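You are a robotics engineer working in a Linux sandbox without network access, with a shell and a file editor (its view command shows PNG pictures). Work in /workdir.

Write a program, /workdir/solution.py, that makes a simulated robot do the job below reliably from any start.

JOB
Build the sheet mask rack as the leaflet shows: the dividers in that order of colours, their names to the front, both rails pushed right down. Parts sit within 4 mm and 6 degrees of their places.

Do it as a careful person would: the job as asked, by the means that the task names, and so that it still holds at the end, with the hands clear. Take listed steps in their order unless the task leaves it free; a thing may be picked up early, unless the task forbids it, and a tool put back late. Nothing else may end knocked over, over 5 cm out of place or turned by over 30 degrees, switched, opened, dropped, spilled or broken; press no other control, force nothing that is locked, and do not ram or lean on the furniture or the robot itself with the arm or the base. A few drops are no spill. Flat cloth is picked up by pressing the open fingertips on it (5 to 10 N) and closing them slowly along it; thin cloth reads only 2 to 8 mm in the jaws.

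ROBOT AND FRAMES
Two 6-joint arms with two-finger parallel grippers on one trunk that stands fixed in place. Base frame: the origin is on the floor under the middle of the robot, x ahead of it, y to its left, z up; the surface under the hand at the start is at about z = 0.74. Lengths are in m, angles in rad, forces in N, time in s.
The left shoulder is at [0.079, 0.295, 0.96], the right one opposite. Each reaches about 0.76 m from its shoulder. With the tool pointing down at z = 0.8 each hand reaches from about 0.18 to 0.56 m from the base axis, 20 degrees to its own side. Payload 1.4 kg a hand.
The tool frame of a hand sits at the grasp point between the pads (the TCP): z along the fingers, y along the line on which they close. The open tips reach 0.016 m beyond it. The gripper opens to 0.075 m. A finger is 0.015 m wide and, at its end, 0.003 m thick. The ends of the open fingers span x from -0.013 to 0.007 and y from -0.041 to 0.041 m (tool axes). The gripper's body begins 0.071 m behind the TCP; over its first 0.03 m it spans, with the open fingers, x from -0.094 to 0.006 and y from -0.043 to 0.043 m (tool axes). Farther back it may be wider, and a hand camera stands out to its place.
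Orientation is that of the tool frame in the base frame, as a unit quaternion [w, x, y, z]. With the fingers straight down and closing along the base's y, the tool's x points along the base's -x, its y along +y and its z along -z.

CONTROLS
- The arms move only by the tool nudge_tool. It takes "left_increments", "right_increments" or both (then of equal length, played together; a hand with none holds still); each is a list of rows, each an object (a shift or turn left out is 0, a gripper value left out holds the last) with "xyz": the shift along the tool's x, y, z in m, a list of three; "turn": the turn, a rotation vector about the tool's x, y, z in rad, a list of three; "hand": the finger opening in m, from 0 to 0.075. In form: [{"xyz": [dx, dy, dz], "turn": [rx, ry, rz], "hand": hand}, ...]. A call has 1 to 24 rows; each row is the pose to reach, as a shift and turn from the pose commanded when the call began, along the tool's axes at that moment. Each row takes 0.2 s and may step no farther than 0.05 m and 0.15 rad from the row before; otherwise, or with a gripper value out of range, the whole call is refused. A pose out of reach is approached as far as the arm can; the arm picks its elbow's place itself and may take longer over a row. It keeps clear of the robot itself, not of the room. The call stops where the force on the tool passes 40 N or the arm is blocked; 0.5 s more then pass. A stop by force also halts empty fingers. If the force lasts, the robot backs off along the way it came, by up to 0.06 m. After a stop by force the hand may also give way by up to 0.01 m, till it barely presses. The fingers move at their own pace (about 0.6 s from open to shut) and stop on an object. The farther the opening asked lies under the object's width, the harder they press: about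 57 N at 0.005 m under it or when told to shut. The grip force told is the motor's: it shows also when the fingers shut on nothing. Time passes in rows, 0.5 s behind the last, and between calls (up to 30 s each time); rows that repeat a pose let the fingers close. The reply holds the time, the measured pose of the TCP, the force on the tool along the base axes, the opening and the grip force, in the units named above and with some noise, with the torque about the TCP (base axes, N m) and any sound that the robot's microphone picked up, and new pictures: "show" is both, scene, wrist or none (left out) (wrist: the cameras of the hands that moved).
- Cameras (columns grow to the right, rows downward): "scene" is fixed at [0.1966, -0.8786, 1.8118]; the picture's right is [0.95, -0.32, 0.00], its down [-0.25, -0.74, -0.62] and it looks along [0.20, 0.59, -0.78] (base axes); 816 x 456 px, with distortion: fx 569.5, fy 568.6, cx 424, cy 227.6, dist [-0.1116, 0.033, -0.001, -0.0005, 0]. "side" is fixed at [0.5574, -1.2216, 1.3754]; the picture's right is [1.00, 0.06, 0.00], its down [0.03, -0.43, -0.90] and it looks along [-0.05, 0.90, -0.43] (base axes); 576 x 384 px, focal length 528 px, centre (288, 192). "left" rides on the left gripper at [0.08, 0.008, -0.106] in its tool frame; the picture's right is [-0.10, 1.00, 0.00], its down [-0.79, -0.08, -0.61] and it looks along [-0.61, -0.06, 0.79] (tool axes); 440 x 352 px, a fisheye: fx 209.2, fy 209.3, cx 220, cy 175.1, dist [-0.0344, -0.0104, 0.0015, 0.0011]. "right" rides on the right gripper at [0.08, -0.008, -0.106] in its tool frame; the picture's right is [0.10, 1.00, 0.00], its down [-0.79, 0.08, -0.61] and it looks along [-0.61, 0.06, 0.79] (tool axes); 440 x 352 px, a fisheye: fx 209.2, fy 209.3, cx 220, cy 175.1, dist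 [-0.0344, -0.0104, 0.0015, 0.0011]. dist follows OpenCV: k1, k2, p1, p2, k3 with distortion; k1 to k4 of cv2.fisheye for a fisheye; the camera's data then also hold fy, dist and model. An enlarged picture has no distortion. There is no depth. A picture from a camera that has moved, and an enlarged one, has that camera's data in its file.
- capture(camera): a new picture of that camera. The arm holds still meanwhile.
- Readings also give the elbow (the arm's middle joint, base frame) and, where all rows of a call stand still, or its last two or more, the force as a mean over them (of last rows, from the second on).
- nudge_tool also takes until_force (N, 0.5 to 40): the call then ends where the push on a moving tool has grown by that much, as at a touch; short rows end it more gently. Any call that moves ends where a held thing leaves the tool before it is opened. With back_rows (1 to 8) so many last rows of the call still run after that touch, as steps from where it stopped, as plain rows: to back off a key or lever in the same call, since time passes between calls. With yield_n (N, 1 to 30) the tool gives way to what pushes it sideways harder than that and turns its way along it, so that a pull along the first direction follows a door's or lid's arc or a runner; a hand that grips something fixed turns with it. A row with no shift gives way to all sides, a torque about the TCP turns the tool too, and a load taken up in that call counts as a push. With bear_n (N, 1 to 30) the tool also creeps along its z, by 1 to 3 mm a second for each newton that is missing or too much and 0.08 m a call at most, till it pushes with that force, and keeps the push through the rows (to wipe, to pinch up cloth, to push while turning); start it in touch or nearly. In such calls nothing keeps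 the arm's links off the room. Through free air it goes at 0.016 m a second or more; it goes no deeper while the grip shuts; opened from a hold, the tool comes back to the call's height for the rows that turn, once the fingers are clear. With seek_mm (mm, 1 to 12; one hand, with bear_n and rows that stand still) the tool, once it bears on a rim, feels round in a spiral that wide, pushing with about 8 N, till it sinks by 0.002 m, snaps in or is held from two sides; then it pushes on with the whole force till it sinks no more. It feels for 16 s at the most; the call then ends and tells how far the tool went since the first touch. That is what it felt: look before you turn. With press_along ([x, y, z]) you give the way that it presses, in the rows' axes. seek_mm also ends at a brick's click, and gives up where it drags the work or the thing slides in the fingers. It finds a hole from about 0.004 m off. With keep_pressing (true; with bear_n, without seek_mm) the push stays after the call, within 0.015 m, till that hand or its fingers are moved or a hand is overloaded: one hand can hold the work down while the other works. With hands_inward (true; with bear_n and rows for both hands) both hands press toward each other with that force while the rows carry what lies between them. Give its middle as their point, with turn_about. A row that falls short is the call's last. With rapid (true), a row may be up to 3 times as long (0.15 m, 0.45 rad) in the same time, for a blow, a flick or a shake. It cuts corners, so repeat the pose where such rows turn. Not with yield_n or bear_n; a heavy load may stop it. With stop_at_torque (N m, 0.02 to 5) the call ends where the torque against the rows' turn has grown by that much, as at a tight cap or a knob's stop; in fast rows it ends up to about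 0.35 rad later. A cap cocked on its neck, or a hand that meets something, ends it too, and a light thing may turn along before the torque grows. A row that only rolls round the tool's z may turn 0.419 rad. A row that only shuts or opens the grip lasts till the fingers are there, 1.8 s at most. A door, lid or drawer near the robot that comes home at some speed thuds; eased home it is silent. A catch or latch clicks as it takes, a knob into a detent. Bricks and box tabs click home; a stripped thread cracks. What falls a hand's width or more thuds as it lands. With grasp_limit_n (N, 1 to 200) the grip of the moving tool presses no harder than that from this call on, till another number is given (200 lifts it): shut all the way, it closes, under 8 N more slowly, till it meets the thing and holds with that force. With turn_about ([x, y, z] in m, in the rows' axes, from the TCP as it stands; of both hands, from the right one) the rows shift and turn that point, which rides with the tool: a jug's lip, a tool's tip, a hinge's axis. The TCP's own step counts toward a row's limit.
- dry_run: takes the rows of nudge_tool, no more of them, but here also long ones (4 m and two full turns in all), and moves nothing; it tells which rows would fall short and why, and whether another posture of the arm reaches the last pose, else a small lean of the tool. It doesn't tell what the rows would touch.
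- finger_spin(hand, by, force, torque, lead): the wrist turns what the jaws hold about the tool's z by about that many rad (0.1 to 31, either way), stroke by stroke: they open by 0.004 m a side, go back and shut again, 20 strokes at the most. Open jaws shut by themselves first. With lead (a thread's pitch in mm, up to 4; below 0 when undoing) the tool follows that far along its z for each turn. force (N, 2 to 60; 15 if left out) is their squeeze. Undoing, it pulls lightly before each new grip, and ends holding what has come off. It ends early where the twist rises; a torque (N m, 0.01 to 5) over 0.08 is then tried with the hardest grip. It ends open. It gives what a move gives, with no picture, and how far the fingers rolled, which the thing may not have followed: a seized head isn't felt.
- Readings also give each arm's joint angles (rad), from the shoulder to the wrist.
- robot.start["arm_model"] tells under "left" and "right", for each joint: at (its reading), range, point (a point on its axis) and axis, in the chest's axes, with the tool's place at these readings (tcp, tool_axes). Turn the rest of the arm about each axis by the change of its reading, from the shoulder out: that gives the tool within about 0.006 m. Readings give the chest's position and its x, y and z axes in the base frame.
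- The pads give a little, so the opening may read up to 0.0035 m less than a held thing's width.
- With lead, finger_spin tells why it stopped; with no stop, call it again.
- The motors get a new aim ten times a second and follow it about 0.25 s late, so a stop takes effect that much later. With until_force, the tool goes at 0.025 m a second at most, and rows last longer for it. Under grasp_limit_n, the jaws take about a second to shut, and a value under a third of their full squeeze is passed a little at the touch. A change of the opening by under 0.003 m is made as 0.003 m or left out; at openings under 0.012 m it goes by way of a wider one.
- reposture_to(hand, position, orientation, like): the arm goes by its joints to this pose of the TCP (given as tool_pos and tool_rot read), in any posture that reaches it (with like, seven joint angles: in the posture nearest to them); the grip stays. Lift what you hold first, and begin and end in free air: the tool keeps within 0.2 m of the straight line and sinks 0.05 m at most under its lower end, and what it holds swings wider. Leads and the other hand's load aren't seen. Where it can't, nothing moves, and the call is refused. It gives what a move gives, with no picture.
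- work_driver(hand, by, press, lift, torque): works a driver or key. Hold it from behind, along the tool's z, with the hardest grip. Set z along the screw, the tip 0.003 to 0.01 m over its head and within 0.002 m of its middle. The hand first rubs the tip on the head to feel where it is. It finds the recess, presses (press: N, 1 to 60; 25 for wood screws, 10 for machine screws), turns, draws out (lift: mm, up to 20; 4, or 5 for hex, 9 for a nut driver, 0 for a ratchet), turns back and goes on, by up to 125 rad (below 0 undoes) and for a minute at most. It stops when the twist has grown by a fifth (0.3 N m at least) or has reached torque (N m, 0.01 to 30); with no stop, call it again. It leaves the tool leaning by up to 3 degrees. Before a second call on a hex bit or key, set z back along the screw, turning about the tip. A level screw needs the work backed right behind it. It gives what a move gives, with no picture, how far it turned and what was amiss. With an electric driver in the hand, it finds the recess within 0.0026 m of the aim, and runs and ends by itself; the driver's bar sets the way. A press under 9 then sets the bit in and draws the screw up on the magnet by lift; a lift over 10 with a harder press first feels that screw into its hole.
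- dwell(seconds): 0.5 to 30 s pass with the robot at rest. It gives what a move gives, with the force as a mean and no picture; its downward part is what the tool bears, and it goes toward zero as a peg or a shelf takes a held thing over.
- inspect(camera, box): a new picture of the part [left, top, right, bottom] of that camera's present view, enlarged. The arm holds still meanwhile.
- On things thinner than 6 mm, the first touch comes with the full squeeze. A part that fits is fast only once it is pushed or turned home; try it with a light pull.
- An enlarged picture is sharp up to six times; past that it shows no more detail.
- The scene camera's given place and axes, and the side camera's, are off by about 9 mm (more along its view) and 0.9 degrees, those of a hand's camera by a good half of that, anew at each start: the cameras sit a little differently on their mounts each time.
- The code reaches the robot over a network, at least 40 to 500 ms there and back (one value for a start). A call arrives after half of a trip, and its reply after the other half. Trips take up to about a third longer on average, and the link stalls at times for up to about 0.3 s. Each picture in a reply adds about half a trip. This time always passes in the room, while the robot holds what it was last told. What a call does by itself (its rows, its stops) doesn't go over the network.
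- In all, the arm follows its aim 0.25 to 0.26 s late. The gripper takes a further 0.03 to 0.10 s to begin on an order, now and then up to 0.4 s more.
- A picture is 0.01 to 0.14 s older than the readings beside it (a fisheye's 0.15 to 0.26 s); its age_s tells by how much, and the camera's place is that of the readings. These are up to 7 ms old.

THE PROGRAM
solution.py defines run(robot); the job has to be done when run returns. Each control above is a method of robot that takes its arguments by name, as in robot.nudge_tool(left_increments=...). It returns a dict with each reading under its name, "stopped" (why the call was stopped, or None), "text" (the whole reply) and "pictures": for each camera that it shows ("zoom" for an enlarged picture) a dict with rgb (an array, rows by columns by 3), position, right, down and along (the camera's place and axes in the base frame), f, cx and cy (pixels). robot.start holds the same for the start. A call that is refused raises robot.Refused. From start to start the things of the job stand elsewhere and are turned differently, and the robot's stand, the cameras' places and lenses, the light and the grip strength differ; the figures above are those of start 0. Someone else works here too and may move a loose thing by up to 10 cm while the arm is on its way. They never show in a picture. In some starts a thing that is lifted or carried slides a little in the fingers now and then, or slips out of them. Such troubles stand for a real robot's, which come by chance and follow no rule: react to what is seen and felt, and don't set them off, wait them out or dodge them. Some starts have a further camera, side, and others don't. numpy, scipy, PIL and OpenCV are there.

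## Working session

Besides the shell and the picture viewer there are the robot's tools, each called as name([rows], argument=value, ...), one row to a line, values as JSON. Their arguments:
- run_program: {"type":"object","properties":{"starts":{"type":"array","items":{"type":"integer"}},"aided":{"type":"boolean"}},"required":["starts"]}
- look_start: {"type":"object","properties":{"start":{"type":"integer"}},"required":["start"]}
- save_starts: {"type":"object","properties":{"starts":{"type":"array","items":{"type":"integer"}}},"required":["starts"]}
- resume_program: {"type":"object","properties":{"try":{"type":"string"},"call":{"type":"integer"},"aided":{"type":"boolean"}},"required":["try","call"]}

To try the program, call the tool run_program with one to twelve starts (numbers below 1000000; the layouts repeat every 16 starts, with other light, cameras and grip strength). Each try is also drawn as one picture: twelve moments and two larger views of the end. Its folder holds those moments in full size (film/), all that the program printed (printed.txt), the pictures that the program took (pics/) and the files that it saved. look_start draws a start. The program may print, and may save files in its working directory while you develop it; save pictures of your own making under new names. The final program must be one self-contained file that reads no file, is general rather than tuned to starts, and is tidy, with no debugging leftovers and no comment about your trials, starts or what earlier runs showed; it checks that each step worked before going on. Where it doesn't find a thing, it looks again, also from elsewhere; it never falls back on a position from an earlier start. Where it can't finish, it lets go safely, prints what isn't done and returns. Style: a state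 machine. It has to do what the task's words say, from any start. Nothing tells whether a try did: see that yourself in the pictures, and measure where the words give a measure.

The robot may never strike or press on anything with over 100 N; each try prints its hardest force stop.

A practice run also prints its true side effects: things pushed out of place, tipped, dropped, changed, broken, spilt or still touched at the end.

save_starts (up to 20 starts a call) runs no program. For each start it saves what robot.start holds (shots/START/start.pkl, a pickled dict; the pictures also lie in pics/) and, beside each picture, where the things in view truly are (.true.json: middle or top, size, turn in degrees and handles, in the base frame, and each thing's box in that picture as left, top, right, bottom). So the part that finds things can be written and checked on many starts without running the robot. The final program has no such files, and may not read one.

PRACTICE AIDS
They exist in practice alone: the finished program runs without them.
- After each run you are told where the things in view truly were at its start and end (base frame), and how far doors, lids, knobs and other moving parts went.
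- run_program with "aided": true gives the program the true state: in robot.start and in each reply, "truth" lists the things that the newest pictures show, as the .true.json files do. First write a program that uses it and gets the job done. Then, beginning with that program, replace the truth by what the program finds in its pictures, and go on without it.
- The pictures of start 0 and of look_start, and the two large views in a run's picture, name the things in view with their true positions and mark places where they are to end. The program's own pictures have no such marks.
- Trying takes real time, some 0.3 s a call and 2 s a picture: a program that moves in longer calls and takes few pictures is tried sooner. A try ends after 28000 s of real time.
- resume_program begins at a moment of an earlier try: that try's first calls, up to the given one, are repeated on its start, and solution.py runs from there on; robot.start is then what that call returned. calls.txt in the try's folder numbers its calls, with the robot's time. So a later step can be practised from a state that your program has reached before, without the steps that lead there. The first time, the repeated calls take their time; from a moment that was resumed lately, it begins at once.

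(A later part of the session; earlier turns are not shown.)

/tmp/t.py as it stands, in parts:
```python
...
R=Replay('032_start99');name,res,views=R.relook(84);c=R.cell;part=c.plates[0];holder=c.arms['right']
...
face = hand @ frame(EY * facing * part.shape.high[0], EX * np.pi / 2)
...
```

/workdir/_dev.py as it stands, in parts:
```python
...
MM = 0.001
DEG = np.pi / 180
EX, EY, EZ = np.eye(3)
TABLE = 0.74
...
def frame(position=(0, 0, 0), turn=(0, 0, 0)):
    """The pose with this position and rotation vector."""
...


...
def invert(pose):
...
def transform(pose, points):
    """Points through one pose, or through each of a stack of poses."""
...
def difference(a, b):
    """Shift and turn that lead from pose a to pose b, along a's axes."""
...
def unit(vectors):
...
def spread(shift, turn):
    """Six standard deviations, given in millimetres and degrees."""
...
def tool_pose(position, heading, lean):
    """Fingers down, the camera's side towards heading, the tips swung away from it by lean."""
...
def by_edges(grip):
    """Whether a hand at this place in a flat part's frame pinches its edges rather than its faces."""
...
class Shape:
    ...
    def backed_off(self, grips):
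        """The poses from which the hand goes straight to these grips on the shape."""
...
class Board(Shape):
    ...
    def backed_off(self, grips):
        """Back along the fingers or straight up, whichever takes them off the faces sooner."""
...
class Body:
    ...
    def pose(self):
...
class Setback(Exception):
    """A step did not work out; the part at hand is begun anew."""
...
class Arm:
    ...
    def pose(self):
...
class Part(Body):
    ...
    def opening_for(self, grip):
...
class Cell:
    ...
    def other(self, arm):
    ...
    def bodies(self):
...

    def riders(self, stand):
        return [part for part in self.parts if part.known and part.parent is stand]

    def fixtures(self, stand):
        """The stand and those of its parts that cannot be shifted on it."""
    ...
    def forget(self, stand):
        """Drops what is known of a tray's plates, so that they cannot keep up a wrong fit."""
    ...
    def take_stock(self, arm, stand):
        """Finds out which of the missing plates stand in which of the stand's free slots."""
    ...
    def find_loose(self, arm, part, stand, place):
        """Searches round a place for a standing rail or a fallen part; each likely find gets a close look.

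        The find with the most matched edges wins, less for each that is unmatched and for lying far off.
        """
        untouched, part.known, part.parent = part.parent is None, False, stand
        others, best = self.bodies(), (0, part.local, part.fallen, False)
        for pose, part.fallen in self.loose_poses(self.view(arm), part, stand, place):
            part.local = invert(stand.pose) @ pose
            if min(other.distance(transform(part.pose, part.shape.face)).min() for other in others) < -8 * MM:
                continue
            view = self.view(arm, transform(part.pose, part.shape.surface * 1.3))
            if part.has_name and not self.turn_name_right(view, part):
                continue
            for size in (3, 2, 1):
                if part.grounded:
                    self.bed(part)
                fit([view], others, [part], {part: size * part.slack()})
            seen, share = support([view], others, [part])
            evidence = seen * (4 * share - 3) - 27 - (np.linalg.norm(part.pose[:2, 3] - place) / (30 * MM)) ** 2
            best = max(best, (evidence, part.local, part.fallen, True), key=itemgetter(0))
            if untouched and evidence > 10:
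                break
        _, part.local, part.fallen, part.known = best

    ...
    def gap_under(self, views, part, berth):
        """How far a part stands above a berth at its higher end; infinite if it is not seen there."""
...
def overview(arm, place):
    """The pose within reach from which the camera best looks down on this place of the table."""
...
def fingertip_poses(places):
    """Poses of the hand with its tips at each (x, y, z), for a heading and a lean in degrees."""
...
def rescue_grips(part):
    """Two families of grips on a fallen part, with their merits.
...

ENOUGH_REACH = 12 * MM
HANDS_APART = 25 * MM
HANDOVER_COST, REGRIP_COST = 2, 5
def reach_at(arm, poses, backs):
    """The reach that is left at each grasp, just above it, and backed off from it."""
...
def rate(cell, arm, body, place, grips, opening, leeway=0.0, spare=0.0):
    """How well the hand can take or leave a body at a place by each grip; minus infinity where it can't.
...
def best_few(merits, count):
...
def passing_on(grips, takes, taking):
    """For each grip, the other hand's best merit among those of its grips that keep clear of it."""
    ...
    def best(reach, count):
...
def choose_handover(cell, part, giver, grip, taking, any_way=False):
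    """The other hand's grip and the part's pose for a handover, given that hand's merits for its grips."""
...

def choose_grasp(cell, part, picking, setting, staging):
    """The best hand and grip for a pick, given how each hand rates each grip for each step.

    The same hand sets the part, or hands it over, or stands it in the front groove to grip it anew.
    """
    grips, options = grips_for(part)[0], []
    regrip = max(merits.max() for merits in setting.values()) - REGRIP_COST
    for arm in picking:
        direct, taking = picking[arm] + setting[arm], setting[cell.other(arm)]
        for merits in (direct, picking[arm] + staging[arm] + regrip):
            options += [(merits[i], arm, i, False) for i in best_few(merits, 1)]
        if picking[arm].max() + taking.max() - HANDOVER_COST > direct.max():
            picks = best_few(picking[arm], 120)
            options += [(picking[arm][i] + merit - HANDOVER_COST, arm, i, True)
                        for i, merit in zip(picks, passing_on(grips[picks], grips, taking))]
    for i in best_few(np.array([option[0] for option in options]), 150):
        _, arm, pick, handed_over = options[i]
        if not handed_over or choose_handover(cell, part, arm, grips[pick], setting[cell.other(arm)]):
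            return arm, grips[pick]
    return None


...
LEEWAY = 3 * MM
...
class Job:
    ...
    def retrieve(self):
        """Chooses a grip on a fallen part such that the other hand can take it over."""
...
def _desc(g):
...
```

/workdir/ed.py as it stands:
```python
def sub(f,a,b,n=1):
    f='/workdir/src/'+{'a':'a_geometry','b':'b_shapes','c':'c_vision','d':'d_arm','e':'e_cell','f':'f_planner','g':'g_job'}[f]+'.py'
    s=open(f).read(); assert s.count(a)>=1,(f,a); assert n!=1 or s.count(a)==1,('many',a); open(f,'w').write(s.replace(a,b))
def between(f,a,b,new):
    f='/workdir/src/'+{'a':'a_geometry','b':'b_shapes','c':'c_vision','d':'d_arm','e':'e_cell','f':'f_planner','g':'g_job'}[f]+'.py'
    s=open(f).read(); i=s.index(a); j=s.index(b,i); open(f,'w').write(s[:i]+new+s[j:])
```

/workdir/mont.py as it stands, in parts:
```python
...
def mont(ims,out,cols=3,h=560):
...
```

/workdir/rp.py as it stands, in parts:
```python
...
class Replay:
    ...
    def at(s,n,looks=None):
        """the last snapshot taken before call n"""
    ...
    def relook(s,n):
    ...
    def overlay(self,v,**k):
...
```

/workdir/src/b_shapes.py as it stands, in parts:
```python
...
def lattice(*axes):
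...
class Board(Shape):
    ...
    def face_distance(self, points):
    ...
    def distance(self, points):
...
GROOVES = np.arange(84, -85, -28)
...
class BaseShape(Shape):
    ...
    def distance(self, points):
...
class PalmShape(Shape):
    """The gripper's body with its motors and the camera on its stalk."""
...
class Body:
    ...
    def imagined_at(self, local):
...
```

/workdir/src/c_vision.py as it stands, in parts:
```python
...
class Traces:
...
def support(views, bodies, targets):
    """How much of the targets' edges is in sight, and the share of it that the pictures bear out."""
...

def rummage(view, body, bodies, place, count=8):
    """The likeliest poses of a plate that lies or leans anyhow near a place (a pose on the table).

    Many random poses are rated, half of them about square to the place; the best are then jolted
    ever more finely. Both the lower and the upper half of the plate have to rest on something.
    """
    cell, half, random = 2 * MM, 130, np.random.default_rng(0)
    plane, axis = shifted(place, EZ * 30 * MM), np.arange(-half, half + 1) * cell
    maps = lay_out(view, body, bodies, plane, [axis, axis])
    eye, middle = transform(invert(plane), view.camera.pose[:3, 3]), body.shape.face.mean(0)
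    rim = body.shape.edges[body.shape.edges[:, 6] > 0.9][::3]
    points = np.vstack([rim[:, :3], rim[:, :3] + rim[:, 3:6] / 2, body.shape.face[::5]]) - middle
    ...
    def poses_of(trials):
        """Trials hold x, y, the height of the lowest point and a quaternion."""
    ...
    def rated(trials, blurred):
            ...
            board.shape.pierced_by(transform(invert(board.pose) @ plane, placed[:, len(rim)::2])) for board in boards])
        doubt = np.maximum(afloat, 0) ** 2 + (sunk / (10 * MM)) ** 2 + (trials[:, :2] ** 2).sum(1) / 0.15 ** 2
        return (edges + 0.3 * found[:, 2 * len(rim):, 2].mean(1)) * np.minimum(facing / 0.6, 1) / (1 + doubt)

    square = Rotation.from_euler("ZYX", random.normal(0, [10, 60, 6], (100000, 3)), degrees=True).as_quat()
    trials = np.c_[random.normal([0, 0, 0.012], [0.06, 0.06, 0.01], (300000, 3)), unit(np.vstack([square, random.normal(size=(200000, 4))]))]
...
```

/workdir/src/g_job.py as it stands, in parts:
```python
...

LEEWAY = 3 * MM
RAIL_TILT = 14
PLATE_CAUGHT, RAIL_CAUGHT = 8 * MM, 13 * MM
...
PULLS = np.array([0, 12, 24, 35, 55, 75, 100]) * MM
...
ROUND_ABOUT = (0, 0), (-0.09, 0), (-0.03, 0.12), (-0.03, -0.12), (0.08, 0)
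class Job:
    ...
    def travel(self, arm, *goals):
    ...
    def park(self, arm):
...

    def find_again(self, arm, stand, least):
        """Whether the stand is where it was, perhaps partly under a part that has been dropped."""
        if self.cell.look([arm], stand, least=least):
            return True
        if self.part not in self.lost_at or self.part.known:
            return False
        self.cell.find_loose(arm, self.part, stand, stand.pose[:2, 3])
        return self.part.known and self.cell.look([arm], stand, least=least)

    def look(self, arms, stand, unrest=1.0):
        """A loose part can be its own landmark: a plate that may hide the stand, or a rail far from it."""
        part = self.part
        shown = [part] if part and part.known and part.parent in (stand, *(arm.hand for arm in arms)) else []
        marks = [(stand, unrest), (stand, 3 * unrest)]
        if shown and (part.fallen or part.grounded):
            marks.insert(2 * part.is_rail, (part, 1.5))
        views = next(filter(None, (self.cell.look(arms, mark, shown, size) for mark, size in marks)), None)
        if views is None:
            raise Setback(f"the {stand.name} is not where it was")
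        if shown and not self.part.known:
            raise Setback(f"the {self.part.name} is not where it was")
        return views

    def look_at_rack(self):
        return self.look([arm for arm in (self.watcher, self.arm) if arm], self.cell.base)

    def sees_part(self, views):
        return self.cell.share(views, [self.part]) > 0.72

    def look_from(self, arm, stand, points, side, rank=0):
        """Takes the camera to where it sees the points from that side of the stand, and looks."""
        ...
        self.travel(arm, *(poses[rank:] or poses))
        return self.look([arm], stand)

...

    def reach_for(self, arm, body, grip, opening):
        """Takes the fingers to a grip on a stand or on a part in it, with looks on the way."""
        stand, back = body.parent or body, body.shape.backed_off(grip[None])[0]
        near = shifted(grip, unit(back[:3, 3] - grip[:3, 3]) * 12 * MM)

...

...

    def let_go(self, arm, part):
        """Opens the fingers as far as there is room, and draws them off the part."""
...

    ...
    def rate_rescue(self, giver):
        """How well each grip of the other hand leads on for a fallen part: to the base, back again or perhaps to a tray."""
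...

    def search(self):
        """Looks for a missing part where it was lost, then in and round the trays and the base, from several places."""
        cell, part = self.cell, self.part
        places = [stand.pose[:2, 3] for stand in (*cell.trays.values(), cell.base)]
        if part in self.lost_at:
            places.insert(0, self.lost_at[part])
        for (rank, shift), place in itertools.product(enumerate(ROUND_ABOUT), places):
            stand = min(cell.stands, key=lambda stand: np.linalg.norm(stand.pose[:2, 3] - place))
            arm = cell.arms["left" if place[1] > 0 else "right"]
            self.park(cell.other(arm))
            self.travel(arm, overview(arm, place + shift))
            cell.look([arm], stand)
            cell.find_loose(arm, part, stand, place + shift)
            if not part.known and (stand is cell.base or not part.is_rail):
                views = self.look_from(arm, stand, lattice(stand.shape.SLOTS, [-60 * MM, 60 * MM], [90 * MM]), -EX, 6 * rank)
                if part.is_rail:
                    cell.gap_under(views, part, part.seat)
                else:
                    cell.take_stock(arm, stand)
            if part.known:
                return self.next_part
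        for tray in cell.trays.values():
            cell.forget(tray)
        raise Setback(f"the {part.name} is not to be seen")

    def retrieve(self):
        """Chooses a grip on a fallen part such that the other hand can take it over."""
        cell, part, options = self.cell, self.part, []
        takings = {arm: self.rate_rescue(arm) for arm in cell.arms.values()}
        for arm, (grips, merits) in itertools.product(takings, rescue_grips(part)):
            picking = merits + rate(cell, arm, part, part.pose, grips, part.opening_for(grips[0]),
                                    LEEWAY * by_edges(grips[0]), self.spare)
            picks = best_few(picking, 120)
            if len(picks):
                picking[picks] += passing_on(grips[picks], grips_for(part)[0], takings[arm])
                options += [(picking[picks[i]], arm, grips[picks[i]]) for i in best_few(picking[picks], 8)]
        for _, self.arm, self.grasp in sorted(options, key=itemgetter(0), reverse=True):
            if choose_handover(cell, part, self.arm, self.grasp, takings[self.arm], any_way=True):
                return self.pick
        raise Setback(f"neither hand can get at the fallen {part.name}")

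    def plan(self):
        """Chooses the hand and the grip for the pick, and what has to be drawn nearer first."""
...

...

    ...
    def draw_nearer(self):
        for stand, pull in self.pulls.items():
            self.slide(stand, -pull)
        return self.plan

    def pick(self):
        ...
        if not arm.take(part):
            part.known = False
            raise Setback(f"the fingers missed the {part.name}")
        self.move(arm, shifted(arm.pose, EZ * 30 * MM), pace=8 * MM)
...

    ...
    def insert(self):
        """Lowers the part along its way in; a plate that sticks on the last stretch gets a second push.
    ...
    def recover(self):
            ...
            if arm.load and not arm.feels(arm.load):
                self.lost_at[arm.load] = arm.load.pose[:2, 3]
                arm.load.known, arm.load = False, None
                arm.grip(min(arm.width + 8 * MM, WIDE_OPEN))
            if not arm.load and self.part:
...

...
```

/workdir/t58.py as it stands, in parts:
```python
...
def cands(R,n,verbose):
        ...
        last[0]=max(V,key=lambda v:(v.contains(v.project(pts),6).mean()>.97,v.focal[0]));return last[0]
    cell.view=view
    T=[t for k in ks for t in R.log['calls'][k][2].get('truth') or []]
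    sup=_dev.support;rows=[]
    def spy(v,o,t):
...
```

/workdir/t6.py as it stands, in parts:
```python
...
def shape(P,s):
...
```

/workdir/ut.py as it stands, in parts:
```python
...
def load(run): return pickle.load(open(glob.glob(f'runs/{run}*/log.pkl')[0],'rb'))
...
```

```bash
cd /workdir && python3 - <<'E'
from ed import *
sub('c','''        doubt = np.maximum(afloat, 0) ** 2 + (sunk / (10 * MM)) ** 2 + (trials[:, :2] ** 2).sum(1) / 0.15 ** 2
''','''        tumbled = np.sqrt(np.maximum(1 - poses[:, 1, 1], 0)) + np.maximum(-poses[:, 2, 2], 0)
        doubt = np.maximum(afloat, 0) ** 2 + (sunk / (10 * MM)) ** 2 + (trials[:, :2] ** 2).sum(1) / 0.15 ** 2 + tumbled
''')
E
python3 t60.py 038_start102:204:217:239:261:285 > /tmp/a.txt & grep -n "find_loose" runs/03[4-7]*/trace.txt | cut -c1-170; wait; cat /tmp/a.txt
```

```text
runs/034_start99/trace.txt:5:      112 find_loose FAIL at [ 418.09 -283.78  760.98] up [ 0.99  0.12 -0.12] [r 88 0.54]
runs/034_start99/trace.txt:8:      121 find_loose FAIL at [ 352.97 -277.79  762.  ] up [1. 0. 0.] [r 45 0.40]
runs/034_start99/trace.txt:11:      129 find_loose FAIL at [ 237.62 -441.61  762.  ] up [1. 0. 0.] [r 123 0.43]
runs/034_start99/trace.txt:14:      142 find_loose FAIL at [ 444.29 -292.34  766.47] up [ 0.99  0.07 -0.16] [r 105 0.59]
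runs/034_start99/trace.txt:24:      166 find_loose FAIL at [ 571.93 -239.09  750.48] up [ 0.98 -0.17  0.02] [r 84 0.57]
runs/034_start99/trace.txt:28:      176 find_loose FAIL at [ 480.35 -325.53  758.53] up [ 1.   -0.04 -0.09] [r 108 0.43]
runs/034_start99/trace.txt:32:      194 find_loose FAIL at [416.85 194.   762.  ] up [1. 0. 0.] [l 119 0.30]
runs/034_start99/trace.txt:36:      209 find_loose FAIL at [ 470.1  -176.46  758.41] up [ 1.   -0.05 -0.04] [r 113 0.43]
runs/034_start99/trace.txt:40:      229 find_loose FAIL at [ 402.31 -274.81  758.79] up [ 1.    0.03 -0.05] [r 112 0.32]
runs/034_start99/trace.txt:44:      245 find_loose FAIL at [ 323.74 -278.48  762.  ] up [1. 0. 0.] [r 110 0.27]
runs/034_start99/trace.txt:48:      252 find_loose FAIL at [315.76 218.76 762.  ] up [1. 0. 0.] [l 51 0.42]
runs/034_start99/trace.txt:52:      273 find_loose FAIL at [ 477.19 -283.88  765.74] up [1.   0.07 0.01] [r 115 0.40]
runs/034_start99/trace.txt:56:      287 find_loose FAIL at [ 465.89 -182.1   762.54] up [ 1.   -0.03  0.01] [r 139 0.51]
runs/034_start99/trace.txt:60:      303 find_loose FAIL at [ 441.   -291.59  766.11] up [ 0.99  0.08 -0.14] [r 113 0.58]
runs/034_start99/trace.txt:64:      316 find_loose FAIL at [413.93 261.14 762.  ] up [1. 0. 0.] [l 122 0.34]
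runs/034_start99/trace.txt:68:      330 find_loose FAIL at [405.52 140.18 762.  ] up [1. 0. 0.] [r 153 0.16]
runs/034_start99/trace.txt:72:      342 find_loose FAIL at [ 334.42 -279.2   762.  ] up [1. 0. 0.] [r 45 0.52]
runs/034_start99/trace.txt:76:      352 find_loose FAIL at [ 361.66 -503.77  762.  ] up [1. 0. 0.] [r 77 0.38]
runs/034_start99/trace.txt:80:      367 find_loose FAIL at [278.02 239.1  762.  ] up [1. 0. 0.] [l 146 0.36]
runs/034_start99/trace.txt:84:      382 find_loose FAIL at [ 546.26 -222.74  759.2 ] up [ 0.99 -0.11  0.05] [r 105 0.48]
runs/034_start99/trace.txt:88:      396 find_loose FAIL at [ 556.18 -245.56  762.51] up [ 0.96 -0.27  0.05] [r 124 0.51]
runs/034_start99/trace.txt:92:      410 find_loose FAIL at [ 527.48 -305.96  766.52] up [ 0.99 -0.1  -0.07] [r 97 0.55]
runs/034_start99/trace.txt:96:      423 find_loose FAIL at [388.84 257.51 766.03] up [1.   0.01 0.08] [l 63 0.75]
runs/034_start99/trace.txt:100:      438 find_loose FAIL at [ 418.82 -268.55  762.19] up [ 1.    0.09 -0.03] [r 72 0.49]
runs/034_start99/trace.txt:109:      461 find_loose ok at [ 324.11 -383.78  744.  ] up [0. 0. 1.] [r 31 0.92]
runs/034_start99/trace.txt:113:      481 find_loose ok at [320.97 225.75 744.  ] up [0. 0. 1.] [l 52 0.96]
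runs/034_start99/trace.txt:117:      491 find_loose FAIL at [ 344.65 -273.53  762.  ] up [1. 0. 0.] [r 62 0.29]
runs/034_start99/trace.txt:121:      502 find_loose FAIL at [ 484.38 -326.2   755.73] up [ 1.   -0.06 -0.07] [r 119 0.38]
runs/034_start99/trace.txt:125:      515 find_loose FAIL at [360.72 122.72 762.  ] up [1. 0. 0.] [l 128 0.41]
runs/034_start99/trace.txt:129:      530 find_loose FAIL at [ 417.07 -192.28  763.12] up [ 1.    0.05 -0.03] [r 111 0.68]
runs/034_start99/trace.txt:133:      549 find_loose FAIL at [ 541.77 -278.2   751.47] up [ 1.   -0.02 -0.05] [r 132 0.41]
runs/034_start99/trace.txt:137:      562 find_loose FAIL at [ 319.52 -487.77  762.  ] up [1. 0. 0.] [r 116 0.40]
runs/034_start99/trace.txt:141:      572 find_loose FAIL at [360.78 123.61 762.  ] up [1. 0. 0.] [l 142 0.40]
runs/034_start99/trace.txt:145:      590 find_loose FAIL at [ 473.39 -288.61  758.13] up [ 1.    0.01 -0.01] [r 93 0.39]
runs/034_start99/trace.txt:149:      604 find_loose FAIL at [ 464.44 -317.77  767.24] up [0.99 0.13 0.02] [r 86 0.39]
runs/034_start99/trace.txt:153:      619 find_loose FAIL at [ 527.58 -319.22  763.41] up [ 1.   -0.06  0.  ] [r 128 0.44]
runs/034_start99/trace.txt:157:      631 find_loose FAIL at [279.44 208.59 762.  ] up [1. 0. 0.] [l 156 0.27]
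runs/034_start99/trace.txt:161:      647 find_loose FAIL at [271.57 124.59 762.  ] up [1. 0. 0.] [r 177 0.17]
runs/034_start99/trace.txt:165:      662 find_loose FAIL at [ 338.52 -274.75  762.  ] up [1. 0. 0.] [r 40 0.48]
runs/034_start99/trace.txt:169:      672 find_loose FAIL at [ 362.39 -501.96  762.  ] up [1. 0. 0.] [r 80 0.40]
runs/034_start99/trace.txt:173:      688 find_loose FAIL at [355.17 116.9  762.  ] up [1. 0. 0.] [l 125 0.43]
runs/034_start99/trace.txt:177:      703 find_loose FAIL at [ 531.47 -325.91  759.15] up [1.   0.01 0.03] [r 120 0.47]
runs/034_start99/trace.txt:181:      717 find_loose FAIL at [ 560.6  -247.71  765.1 ] up [ 0.95 -0.31  0.  ] [r 128 0.52]
runs/034_start99/trace.txt:185:      731 find_loose FAIL at [ 412.27 -286.45  755.81] up [ 1.    0.07 -0.05] [r 116 0.45]
runs/034_start99/trace.txt:189:      741 find_loose FAIL at [406.73 119.67 770.59] up [ 1.   -0.04 -0.01] [l 74 0.78]
runs/034_start99/trace.txt:193:      756 find_loose FAIL at [ 540.2  -214.09  761.92] up [ 1.    0.03 -0.09] [r 128 0.54]
runs/034_start99/trace.txt:202:      777 find_loose FAIL at [ 263.01 -256.05  768.69] up [-1.   -0.01 -0.  ] [r 157 0.25]
runs/034_start99/trace.txt:206:      797 find_loose ok at [321.53 226.69 744.  ] up [0. 0. 1.] [l 47 0.93]
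runs/034_start99/trace.txt:210:      811 find_loose FAIL at [ 425.67 -282.2   753.28] up [ 0.98  0.16 -0.1 ] [r 133 0.48]
runs/034_start99/trace.txt:214:      831 find_loose FAIL at [ 281.15 -359.32  776.35] up [1.   0.   0.05] [r 150 0.55]
runs/035_start99/trace.txt:5:      105 find_loose ok at [ 412.2  -275.02  794.17] up [ 0.84  0.5  -0.19] [r 139 0.92]
runs/035_start99/trace.txt:24:      139 find_loose ok at [ 423.09 -277.11  796.03] up [ 0.84  0.51 -0.18] [r 137 0.94]
038_start102 204 13s [0.533, 0.157, 0.795]
     [565. 160. 813.] [-0.46  0.06  0.88] pen 1
     [561. 163. 825.] [-0.56 -0.2   0.81] pen 2
     [559. 146. 811.] [-0.47 -0.08  0.88] pen 4
     [574. 161. 817.] [-0.32 -0.01  0.95] pen 1
038_start102 217 13s [0.533, 0.157, 0.795]
     [546. 135. 811.] [-0.55 -0.1   0.83] pen 4
     [546. 144. 831.] [-0.68  0.47  0.56] pen 1
     [553. 118. 812.] [-0.71  0.29  0.64] pen -2
     [550. 149. 822.] [-0.6   0.28  0.75] pen 2
038_start102 239 13s [0.533, 0.157, 0.795]
     [559. 168. 819.] [-0.54  0.11  0.84] pen -0
     [551. 168. 808.] [-0.43 -0.03  0.9 ] pen 4
     [554. 160. 821.] [-0.6  -0.16  0.78] pen -2
     [559. 143. 816.] [-0.42 -0.08  0.9 ] pen -1
038_start102 261 12s [0.533, 0.157, 0.795]
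     [554. 157. 814.] [-0.42  0.13  0.9 ] pen 4
     [524. 129. 743.] [-1.   -0.    0.02] pen -4
     [541. 132. 810.] [ 0.38 -0.37 -0.85] pen -1
     [551. 138. 810.] [-0.41 -0.01  0.91] pen 4
038_start102 285 14s [0.533, 0.157, 0.795]
     [560. 140. 829.] [-0.52  0.39  0.76] pen 0
     [564. 154. 814.] [-0.22  0.04  0.97] pen 4
     [566. 158. 824.] [-0.53 -0.2   0.82] pen -1
     [551. 159. 820.] [-0.22 -0.01  0.97] pen 4
```

```bash
cd /workdir && python3 - <<'E'
from ed import *
s=open('/workdir/src/c_vision.py').read()
i=s.index('    square = Rotation.from_euler')
s=s[:i]+'''    def fittest(trials, scores, count):
        order = np.argsort(-scores)
        leans = np.round(np.arcsin(Rotation.from_quat(trials[order, 3:]).apply(EX)[:, 2]) / (20 * DEG))
        return [trials[order[leans == lean][:count]] for lean in np.unique(leans)]

    square = Rotation.from_euler("ZYX", random.normal(0, [10, 60, 6], (80000, 3)), degrees=True).as_quat()
    turns = unit(np.vstack([square, random.normal(size=(160000, 4))]))
    trials = np.c_[random.normal([0, 0, 0.012], [0.06, 0.06, 0.01], (len(turns), 3)), turns]
    blurred = cv2.GaussianBlur(maps, (0, 0), 3.5)
    scores = np.concatenate([rated(some, blurred) for some in np.split(trials, 24)])
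    for size in np.geomspace(3.5, 0.8, 16):
        trials = np.vstack(fittest(trials, scores, int(40 * size)))[:, None]
        jolts = random.normal(size=(len(trials), 16, 7)) * size * np.r_[[1 * MM] * 3, [0.008] * 4]
        trials = trials + jolts * (np.arange(16) > 0)[:, None]
        scores = rated(trials.reshape(-1, 7), cv2.GaussianBlur(maps, (0, 0), size)).reshape(len(trials), -1)
        trials, scores = trials[np.arange(len(trials)), scores.argmax(1)], scores.max(1)
    for alike in fittest(trials, scores, len(trials)):
        poses = plane @ poses_of(alike) @ frame(-middle)
        outlines = transform(poses, rim[:, :3])
        yield poses[0]
        yield from poses[np.abs(outlines - outlines[0]).max((1, 2)) > 25 * MM][:1]
'''
open('/workdir/src/c_vision.py','w').write(s)
sub('c','''def rummage(view, body, bodies, place, count=8):
    """The likeliest poses of a plate that lies or leans anyhow near a place (a pose on the table).

    Many random poses are rated, half of them about square to the place; the best are then jolted
    ever more finely. Both the lower and the upper half of the plate have to rest on something.
''','''def rummage(view, body, bodies, place):
    """For each steepness, the two likeliest poses of a plate that lies or leans near a place (a pose on the table).

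    Many random poses are rated, and the best are then jolted ever more finely. A pose is doubtful
    if a half of the plate is afloat, if it cuts into things, or if it has tumbled or strayed far.
''')
s=open('t58.py').read().replace("    cell.view=view\n","    cell.view=view\n    if part in R.job.lost_at and not part.is_rail: a[3]=R.job.lost_at[part]\n").replace("-15-","-27-")
open('t58.py','w').write(s)
E
(python3 t58.py 038_start102:205:218:240  -3 > /tmp/a.txt 2>&1 &  python3 t58.py 038_start102:262:286 035_start99 -3 > /tmp/b.txt 2>&1; wait); cat /tmp/a.txt /tmp/b.txt  | cut -c1-160
```

```text
038_start102 205 olive divider NOT 12 cands 21s truth ['[533. 157. 795.][0.158, 0.004, 0.115]-101.0']
    #4 -81 F f209 [531.  19. 852.] [ 0.1  -0.51  0.85] 42 0.48
    #0 -146 F f657 [555. 147. 810.] [ 0.84 -0.05  0.55] 79 0.38
    #6 -150 F f657 [543. 169. 823.] [-0.61  0.23 -0.76] 112 0.48
038_start102 218 olive divider known 12 cands 19s truth ['[533. 157. 795.][0.158, 0.004, 0.115]-101.0']
    #11 15 F f616 [526. 163. 795.] [ 0.8  -0.01  0.61] 82 0.88
    #4 -79 F f616 [580. 151. 795.] [-0.2  -0.01  0.98] 52 0.50
    #2 -148 F f616 [550. 155. 810.] [ 0.64 -0.32  0.7 ] 103 0.46
038_start102 240 olive divider NOT 12 cands 19s truth ['[533. 157. 795.][0.158, 0.004, 0.115]-101.0']
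    #9 -44 F f209 [531. 165. 820.] [ 0.62 -0.44 -0.65] 37 0.65
    #1 -47 F f209 [552. 157. 822.] [0.6  0.18 0.78] 37 0.63
    #7 -49 F f209 [547. 154. 805.] [ 0.47 -0.31 -0.83] 46 0.65
038_start102 262 olive divider NOT 10 cands 18s truth ['[533. 157. 795.][0.158, 0.004, 0.115]-101.0']
    #5 -39 F f209 [542. 147. 807.] [ 0.45 -0.11 -0.88] 45 0.69
    #4 -40 F f209 [535. 153. 810.] [ 0.57 -0.25 -0.78] 39 0.68
    #2 -42 F f209 [553. 161. 802.] [ 0.45 -0.16  0.88] 35 0.65
038_start102 286 olive divider NOT 14 cands 21s truth ['[533. 157. 795.][0.158, 0.004, 0.115]-101.0']
    #5 -33 F f209 [566. 154. 809.] [0.24 0.1  0.97] 34 0.71
    #4 -41 F f209 [574. 153. 805.] [-0.24 -0.02  0.97] 28 0.64
    #6 -42 F f209 [577. 150. 796.] [0.05 0.06 1.  ] 29 0.64
/035_start99 104 back plate known 18 cands 25s truth ['[ 485. -261.  782.][0.158, 0.004, 0.135]-70.0']
    #14 76 F f584 [ 475. -254.  782.] [ 0.84  0.5  -0.19] 141 0.93
    #13 75 F f584 [ 475. -254.  782.] [ 0.84  0.5  -0.19] 141 0.93
    #15 72 F f584 [ 475. -254.  782.] [ 0.84  0.5  -0.19] 141 0.93
/035_start99 138 back plate known 17 cands 19s truth ['[ 485. -261.  782.][0.158, 0.004, 0.135]-70.0']
    #3 78 F f544 [ 486. -256.  784.] [-0.84 -0.51 -0.18] 138 0.94
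    #13 78 F f544 [ 486. -256.  784.] [ 0.84  0.51 -0.18] 138 0.94
    #2 78 F f544 [ 486. -256.  784.] [-0.84 -0.51 -0.18] 138 0.94
```

```bash
cd /workdir && python3 - <<'E'
from ed import *
sub('e',"for size in (3, 2, 1):","for size in (4, 3, 2, 1):")
E
cat > t63.py <<'E'
from rp import *
import _dev
R=Replay('038_start102')
R.at(218,True);cell=R.cell;job=R.job;part=cell.plates[1];tray=cell.trays['left']
part.parent=tray;part.known=part.fallen=True;part.local=frame([103*MM,1.5*MM,18.5*MM],EY*-53*DEG)
print('tray',tray.pose[:3,3],tray.drawn)
base=tray.local
for pull in (0,.03,.06):
  tray.local=base@frame(-EX*pull)
  for arm in cell.arms.values():
    for grips,merits in rescue_grips(part):
        reach=reach_at(arm,part.pose@grips,part.pose@part.shape.backed_off(grips))
        r=rate(cell,arm,part,part.pose,grips,part.opening_for(grips[0]),LEEWAY*by_edges(grips[0]))
        print(pull,arm.side,len(grips),(reach>.012).sum(),(r>-np.inf).sum(),[(_dev._desc(grips[i]),round(r[i]+merits[i],1)) for i in best_few(r+merits,3)])
  t0=time.time()
  try: print(job.retrieve().__name__,job.arm.side,_dev._desc(job.grasp),time.time()-t0)
  except Setback as e: print(e)
E
python3 t63.py
```

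```text
tray [0.47 0.17 0.74] 0.0
0 right 12 0 0 []
0 right 397 25 0 []
0 left 12 0 0 []
0 left 397 212 0 []
neither hand can get at the fallen olive divider
0.03 right 12 0 0 []
0.03 right 397 29 0 []
0.03 left 12 0 0 []
0.03 left 397 212 0 []
neither hand can get at the fallen olive divider
0.06 right 12 0 0 []
0.06 right 397 29 0 []
0.06 left 12 0 0 []
0.06 left 397 207 0 []
neither hand can get at the fallen olive divider
```

```bash
cd /workdir && python3 - <<'E'
from ed import *
between('f','@cache\ndef grips_for','ENOUGH_REACH','''def face_grips(part, places, *ways):
    """Of the places (y, z, lean, heading) on a flat part, those that leave the palm free of it.

    Returns them, the hand's poses, and how many millimetres the pads can slide out or along the other ways.
    """
    poses = np.array([tool_pose([0, y * MM, z * MM], heading * DEG, lean * DEG) for y, z, lean, heading in places])
    pad, slide = transform(poses, [0, 0, 8 * MM])[:, None], np.arange(60)[:, None] * MM
    holds = np.minimum.reduce([(part.shape.face_distance(pad + slide * way) < -3 * MM).cumprod(1).sum(1)
                               for way in (-poses[:, None, :3, 2], *ways)])
    free = PalmShape().distance(transform(invert(poses), part.shape.surface)).min(1) > 10 * MM
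    return places[free], poses[free], holds[free]


@cache
def grips_for(part):
    """Places of the hand in the part's frame, and how good a hold each gives."""
    if part.is_rail:
        places = lattice([0], GROOVES[1:] + 14, [14.5], [-90, 90], [-40, -20, 0, 20])
        return fingertip_poses(places), -0.5 * (places[:, 1] / 70) ** 2 - 0.3 * ((places[:, 4] - 20) / 40) ** 2
    places, poses, holds = face_grips(part, lattice(range(-45, 46, 15), range(46, 125, 10), range(-75, 31, 15), [-90, 90]), EZ)
    merits = np.minimum(holds, 42) / 25 - (places[:, 0] / 70) ** 2 - 0.5 * ((places[:, 2] + 25) / 50) ** 2
    return poses[holds >= 18], merits[holds >= 18]


def rescue_grips(part):
    """Two families of grips on a fallen part, with their merits.

    One is across its edges, the tips down to its lower face; the other on its faces, from any side.
    """
    up, (half, _, _) = np.sign(part.pose[2, 0]), part.shape.high
    lying = frame([-up * half, 0, part.shape.end_height / 2], EY * up * np.pi / 2)
    spots, leans, tilts = (GROOVES[1:] + 14, [-20, 0, 20], [-12, 0, 12]) if part.is_rail else ([-77, 77], [-10, 0, 10], [0])
    places = lattice([0], spots, [0.5], [-90, 90], leans, tilts)
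    tilted = np.array([frame(EZ * abs(tilt) * 0.4 * MM, EY * tilt * DEG) for tilt in places[:, 5]])
    yield lying @ tilted @ fingertip_poses(places[:, :5]), -np.abs(places[:, 4:]) @ [0.015, 0.15] - (not part.is_rail)
    if part.is_rail:
        grips, merits = grips_for(part)
        yield frame(EZ * part.shape.high[2], EX * np.pi) @ grips, merits
        return
    places, poses, holds = face_grips(part, lattice(range(-72, 73, 12), range(10, 125, 12), range(0, 360, 15), [-90, 90]))
    firm = (holds >= 12) & (holds <= 36) & (part.shape.face_distance(transform(poses, [0, 0, 8 * MM])) < -7 * MM)
    yield poses[firm], (holds / 25 - (places[:, 0] / 70) ** 2)[firm]


''')
E
python3 t63.py
```

```text
tray [0.47 0.17 0.74] 0.0
0 right 12 0 0 []
0 right 888 77 0 []
0 left 12 0 0 []
0 left 888 253 3 [('y+72 z46 h-1 l-30', np.float64(-0.3)), ('y+72 z34 h-1 l-30', np.float64(-0.5)), ('y-72 z46 h+1 l-30', np.float64(-0.7))]
pick left y+72 z34 h-1 l-30 2.282241106033325
0.03 right 12 0 0 []
0.03 right 888 75 0 []
0.03 left 12 0 0 []
0.03 left 888 244 4 [('y+72 z46 h-1 l-30', np.float64(-0.4)), ('y+72 z34 h-1 l-30', np.float64(-0.5)), ('y-72 z34 h+1 l-30', np.float64(-0.6))]
pick left y+72 z34 h-1 l-30 2.1949477195739746
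0.06 right 12 0 0 []
0.06 right 888 73 0 []
0.06 left 12 0 0 []
0.06 left 888 234 4 [('y+72 z34 h-1 l-30', np.float64(-0.5)), ('y+72 z46 h-1 l-30', np.float64(-0.5)), ('y-72 z34 h+1 l-30', np.float64(-0.6))]
pick left y+72 z46 h-1 l-30 2.178666114807129
```

```bash
cd /workdir && python3 - <<'E'
from ed import *
between('g','    def find_again','    def look_at_rack','''    def find_again(self, arm, stand, least):
        """Whether the stand is where it was, perhaps partly under a part that has been dropped."""
        if self.cell.look([arm], stand, least=least):
            return True
        place = self.lost_at.get(self.part)
        if place is None or self.part.known or stand is not self.cell.stand_near(place):
            return False
        self.cell.find_loose(arm, self.part, stand, place)
        return self.part.known and self.cell.look([arm], stand, least=least)

    def lose(self, part):
        self.lost_at[part], part.known = transform(part.pose, part.shape.face.mean(0))[:2], False

    def look(self, arms, body, unrest=1.0):
        """Looks at a stand or a part in it. A loose part can be its own landmark; for a plate that is best."""
        stand, part = body.parent or body, self.part
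        shown = [part] if part and part.known and part.parent in (stand, *(arm.hand for arm in arms)) else []
        marks = [(stand, unrest), (stand, 3 * unrest)]
        if body is part and (part.fallen or part.grounded):
            marks.insert(2 * part.is_rail, (part, 1.5))
        views = next(filter(None, (self.cell.look(arms, mark, shown, size) for mark, size in marks)), None)
        if views is None:
            raise Setback(f"the {stand.name} is not where it was")
        if shown and not part.known:
            self.lose(part)
            raise Setback(f"the {part.name} is not where it was")
        return views

''')
sub('g','''        stand, back = body.parent or body, body.shape.backed_off(grip[None])[0]
''','''        back = body.shape.backed_off(grip[None])[0]
''')
s=open('/workdir/src/g_job.py').read()
i=s.index('    def reach_for');j=s.index('    def let_go')
s=s[:i]+s[i:j].replace('self.look([arm], stand)','self.look([arm], body)')+s[j:]
open('/workdir/src/g_job.py','w').write(s)
sub('g','''            part.known = False
            raise Setback(f"the fingers missed''','''            self.lose(part)
            raise Setback(f"the fingers missed''')
sub('g','''                self.lost_at[arm.load] = arm.load.pose[:2, 3]
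                arm.load.known, arm.load = False, None
''','''                self.lose(arm.load)
                arm.load = None
''')
sub('e','''    def riders(self, stand):''','''    def stand_near(self, place):
        return min(self.stands, key=lambda stand: stand.distance(np.r_[place, TABLE + 30 * MM]))

    def riders(self, stand):''')
between('g','    def search(self):','    def plan(self):','''    def search(self):
        """Looks for a missing part from several places: where it was lost, then in and round the trays and the base."""
        cell, part = self.cell, self.part
        visits = [(rank, self.lost_at[part]) for rank in range(len(ROUND_ABOUT)) if part in self.lost_at]
        visits += [(rank, stand.pose[:2, 3]) for rank in range(len(ROUND_ABOUT)) for stand in cell.stands[::-1]]
        for rank, place in visits:
            stand, arm = cell.stand_near(place), cell.arms["left" if place[1] > 0 else "right"]
            self.park(cell.other(arm))
            self.travel(arm, overview(arm, place + ROUND_ABOUT[rank]))
            cell.look([arm], stand)
            cell.find_loose(arm, part, stand, place + np.divide(ROUND_ABOUT[rank], 2))
            if not part.known and (stand is cell.base or not part.is_rail):
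                views = self.look_from(arm, stand, lattice(stand.shape.SLOTS, [-60 * MM, 60 * MM], [90 * MM]), -EX, 6 * rank)
                if part.is_rail:
                    cell.gap_under(views, part, part.seat)
                else:
                    cell.take_stock(arm, stand)
                if not part.known:
                    cell.find_loose(arm, part, stand, place)
            if part.known:
                return self.next_part
        for tray in cell.trays.values():
            cell.forget(tray)
        raise Setback(f"the {part.name} is not to be seen")

    def retrieve(self):
        """Chooses a grip on a fallen part such that the other hand can take it over, drawing its stand nearer if need be."""
        cell, part, stand = self.cell, self.part, self.part.parent
        takings = {arm: self.rate_rescue(arm) for arm in cell.arms.values()}
        on_stand = stand.distance(np.r_[transform(part.pose, part.shape.face.mean(0))[:2], TABLE]) < 0
        for pull in PULLS[::2] if on_stand else PULLS[:1]:
            with stand.imagined_at(stand.local @ frame(-EX * pull)):
                choice = choose_rescue(cell, part, takings, self.spare)
            if choice:
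                (self.arm, self.grasp), self.pulls = choice, {stand: pull + 5 * MM}
                return self.draw_nearer if pull else self.pick
        raise Setback(f"neither hand can get at the fallen {part.name}")

''')
sub('g','''            self.slide(stand, -pull)
        return self.plan
''','''            self.slide(stand, -pull)
        return self.next_part
''')
sub('f','''def choose_grasp(''','''def choose_rescue(cell, part, takings, spare):
    """The best hand and grip for a fallen part, given for each hand how well the other's grips lead on."""
    options = []
    for arm, (grips, merits) in itertools.product(takings, rescue_grips(part)):
        leeway = LEEWAY * by_edges(grips[0])
        picking = merits + rate(cell, arm, part, part.pose, grips, part.opening_for(grips[0]), leeway, spare)
        picks = best_few(picking, 120)
        if len(picks):
            picking[picks] += passing_on(grips[picks], grips_for(part)[0], takings[arm])
            options += [(picking[picks[i]], arm, grips[picks[i]]) for i in best_few(picking[picks], 8)]
    for _, arm, grip in sorted(options, key=itemgetter(0), reverse=True):
        if choose_handover(cell, part, arm, grip, takings[arm], any_way=True):
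            return arm, grip
    return None


def choose_grasp(''')
sub('g','LEEWAY = 3 * MM\n','')
sub('f','ENOUGH_REACH = 12 * MM\n','ENOUGH_REACH, LEEWAY = 12 * MM, 3 * MM\n')
E
python3 t63.py | grep -v "^0"; sed -n '/^ *7[0-9] t/,/^1[01][0-9] t/p' runs/038_start111/trace.txt | cut -c1-210 | head -30;  sed -n '/^ *[78][0-9] t/,/^1[0-9][0-9] t/p' runs/038_start103/trace.txt | cut -c1-210 | head -14
```

```text
tray [0.47 0.17 0.74] 0.0
pick left y+72 z34 h-1 l-30 2.5433943271636963
pick left y+72 z34 h-1 l-30 2.400006055831909
pick left y+72 z46 h-1 l-30 2.256826639175415
 78 t133 cpu56 CARRY back plate right y-1 z97 h-1 l-15
 78 t133 cpu56 APPROACH back plate right y-1 z97 h-1 l-15
 82 t151 cpu60 ALIGN back plate right y-1 z97 h-1 l-15
      84 look ok base 1.1/0.0 Rhand 4.4/0.5 Lhand 26.4/2.2 load 13.5/0.4 [l 259 0.72] (137 0.84) [r 467 0.98] (27 0.63) off [-189.28   14.03   69.95    0.59   -0.76   -0.36]
      88 look ok base 2.8/0.1 Rhand 5.0/0.5 Lhand 1.2/0.4 load 9.2/6.1 [l 263 0.77] (136 0.87) [r 467 0.97] (29 0.75) off [-175.89   -2.72   35.76   -0.72    1.13    0.23]
      92 look ok base 0.6/0.1 Rhand 4.1/0.6 Lhand 1.2/0.1 load 11.5/7.3 [l 264 0.77] (132 0.90) [r 461 0.95] (28 0.77) off [-174.8    -6.19   36.28   -0.37    1.79    0.69]
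      96 look FAIL load 0.0/0.0 [l 259 0.70] (132 0.33) [r 441 0.41] (28 0.79) off [-172.89  -16.92   35.03   -7.19    1.17    0.62]
      98 look FAIL load 0.0/0.0 [l 259 0.70] (132 0.31) [r 441 0.41] (28 0.77) off [-172.89  -16.92   35.03   -7.19    1.17    0.62]
align: the base is not where it was
 98 t169 cpu67 RECOVER back plate right y-9 z104 h-1 l-29
recover: the right arm was stopped: fell behind
100 t180 cpu68 RECOVER back plate right y-9 z104 h-1 l-29
 80 t161 cpu53 CARRY back plate right y+1 z96 h-1 l-15
 80 t161 cpu53 APPROACH back plate right y+1 z96 h-1 l-15
 84 t179 cpu56 ALIGN back plate right y+1 z96 h-1 l-15
      86 look FAIL load 0.0/0.0 [l 245 0.29] (129 0.25) [r 463 0.24] (31 0.34) off [-192.52    0.7    77.59    0.38   -0.21   -0.28]
      88 look FAIL load 0.0/0.0 [l 245 0.28] (129 0.25) [r 463 0.24] (31 0.32) off [-192.52    0.7    77.59    0.38   -0.21   -0.28]
align: the base is not where it was
 88 t179 cpu61 RECOVER back plate right y+1 z96 h-1 l-15
 91 t200 cpu61 SURVEY back plate right y+1 z96 h-1 l-15
      94 look ok base 1.3/0.3 Lhand 1.7/0.9 load 0.0/0.0 [l 601 0.92] (0 0.00) off [-237.11 -202.8   141.75   11.33  -12.57  -90.93]
      96 look ok Ltray 5.0/0.3 Lhand 7.9/1.2 load 0.0/0.0 [l 422 0.97] (0 0.00)
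      97 take_stock - Lhand 0.3/0.1 load 0.0/0.0 [l 425 0.96] (0 0.00)
 98 t220 cpu63 CARRY back plate right y+1 z96 h-1 l-15
 98 t220 cpu63 APPROACH back plate right y+1 z96 h-1 l-15
101 t235 cpu65 ALIGN back plate right y+1 z96 h-1 l-15
```

```bash
cd /workdir && cat > t64.py <<'E'
"""t64.py RUN:call ... relook, print state; overlay"""
from rp import *
ims=[]
for a in sys.argv[1:]:
    R=Replay(a.split(':')[0])
    for n in map(int,a.split(':')[1:]):
        R.at(n,True);c=R.cell;before={b:b.local for b in [c.base,*(x.hand for x in c.arms.values()),*(x.load for x in c.arms.values() if x.load)]}
        dbt={x.side:(x.doubt()/spread(1,1))[[0,3]] for x in c.arms.values()}
        t0=time.time();name,res,views=R.relook(n)
        print(a[:12],n,bool(res),'%.1fs'%(time.time()-t0),dbt,[(b.name,(difference(l,b.local)/spread(1,1)).round(1)) for b,l in before.items()])
        print('    ',[(v.camera.name[0],np.round(support([v],c.bodies(),c.fixtures(c.base)),2),[np.round(support([v],c.bodies(),[x.load]),2) for x in c.arms.values() if x.load]) for v in views])
        ims+=[R.overlay(v) for v in views]
mont(ims,'/workdir/v/a.png',2 if len(ims)<5 else 3,760 if len(ims)<5 else 600)
E
python3 t64.py 038_start111:84 038_start103:86
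```

```text
038_start111 84 True 1.7s {'right': array([3.3 , 0.76]), 'left': array([5.12, 0.93])} [('base', array([1.1, 0.2, 0. , 0. , 0. , 0. ])), ('right hand', array([-1. ,  0.9,  4.5,  0.5,  0.1,  0.2])), ('left hand', array([-23.1,   2.1, -12.8,   0.1,   2.2,   0.2])), ('back plate', array([ 1.7, 13. , -4.8,  0.3,  0.1, -0. ]))]
     [('l', array([259.43,   0.71]), [array([136.31,   0.84])]), ('r', array([467.07,   0.99]), [array([26.18,  0.67])])]
038_start103 86 False 2.3s {'right': array([3.15, 0.76]), 'left': array([5.21, 0.96])} [('base', array([0., 0., 0., 0., 0., 0.])), ('right hand', array([-0.,  0.,  0.,  0., -0.,  0.])), ('left hand', array([-0.,  0., -0.,  0.,  0., -0.])), ('back plate', array([ 0., -0.,  0., -0.,  0., -0.]))]
     [('l', array([245.44,   0.29]), [array([127.94,   0.25])]), ('r', array([462.82,   0.24]), [array([29.43,  0.35])])]
```

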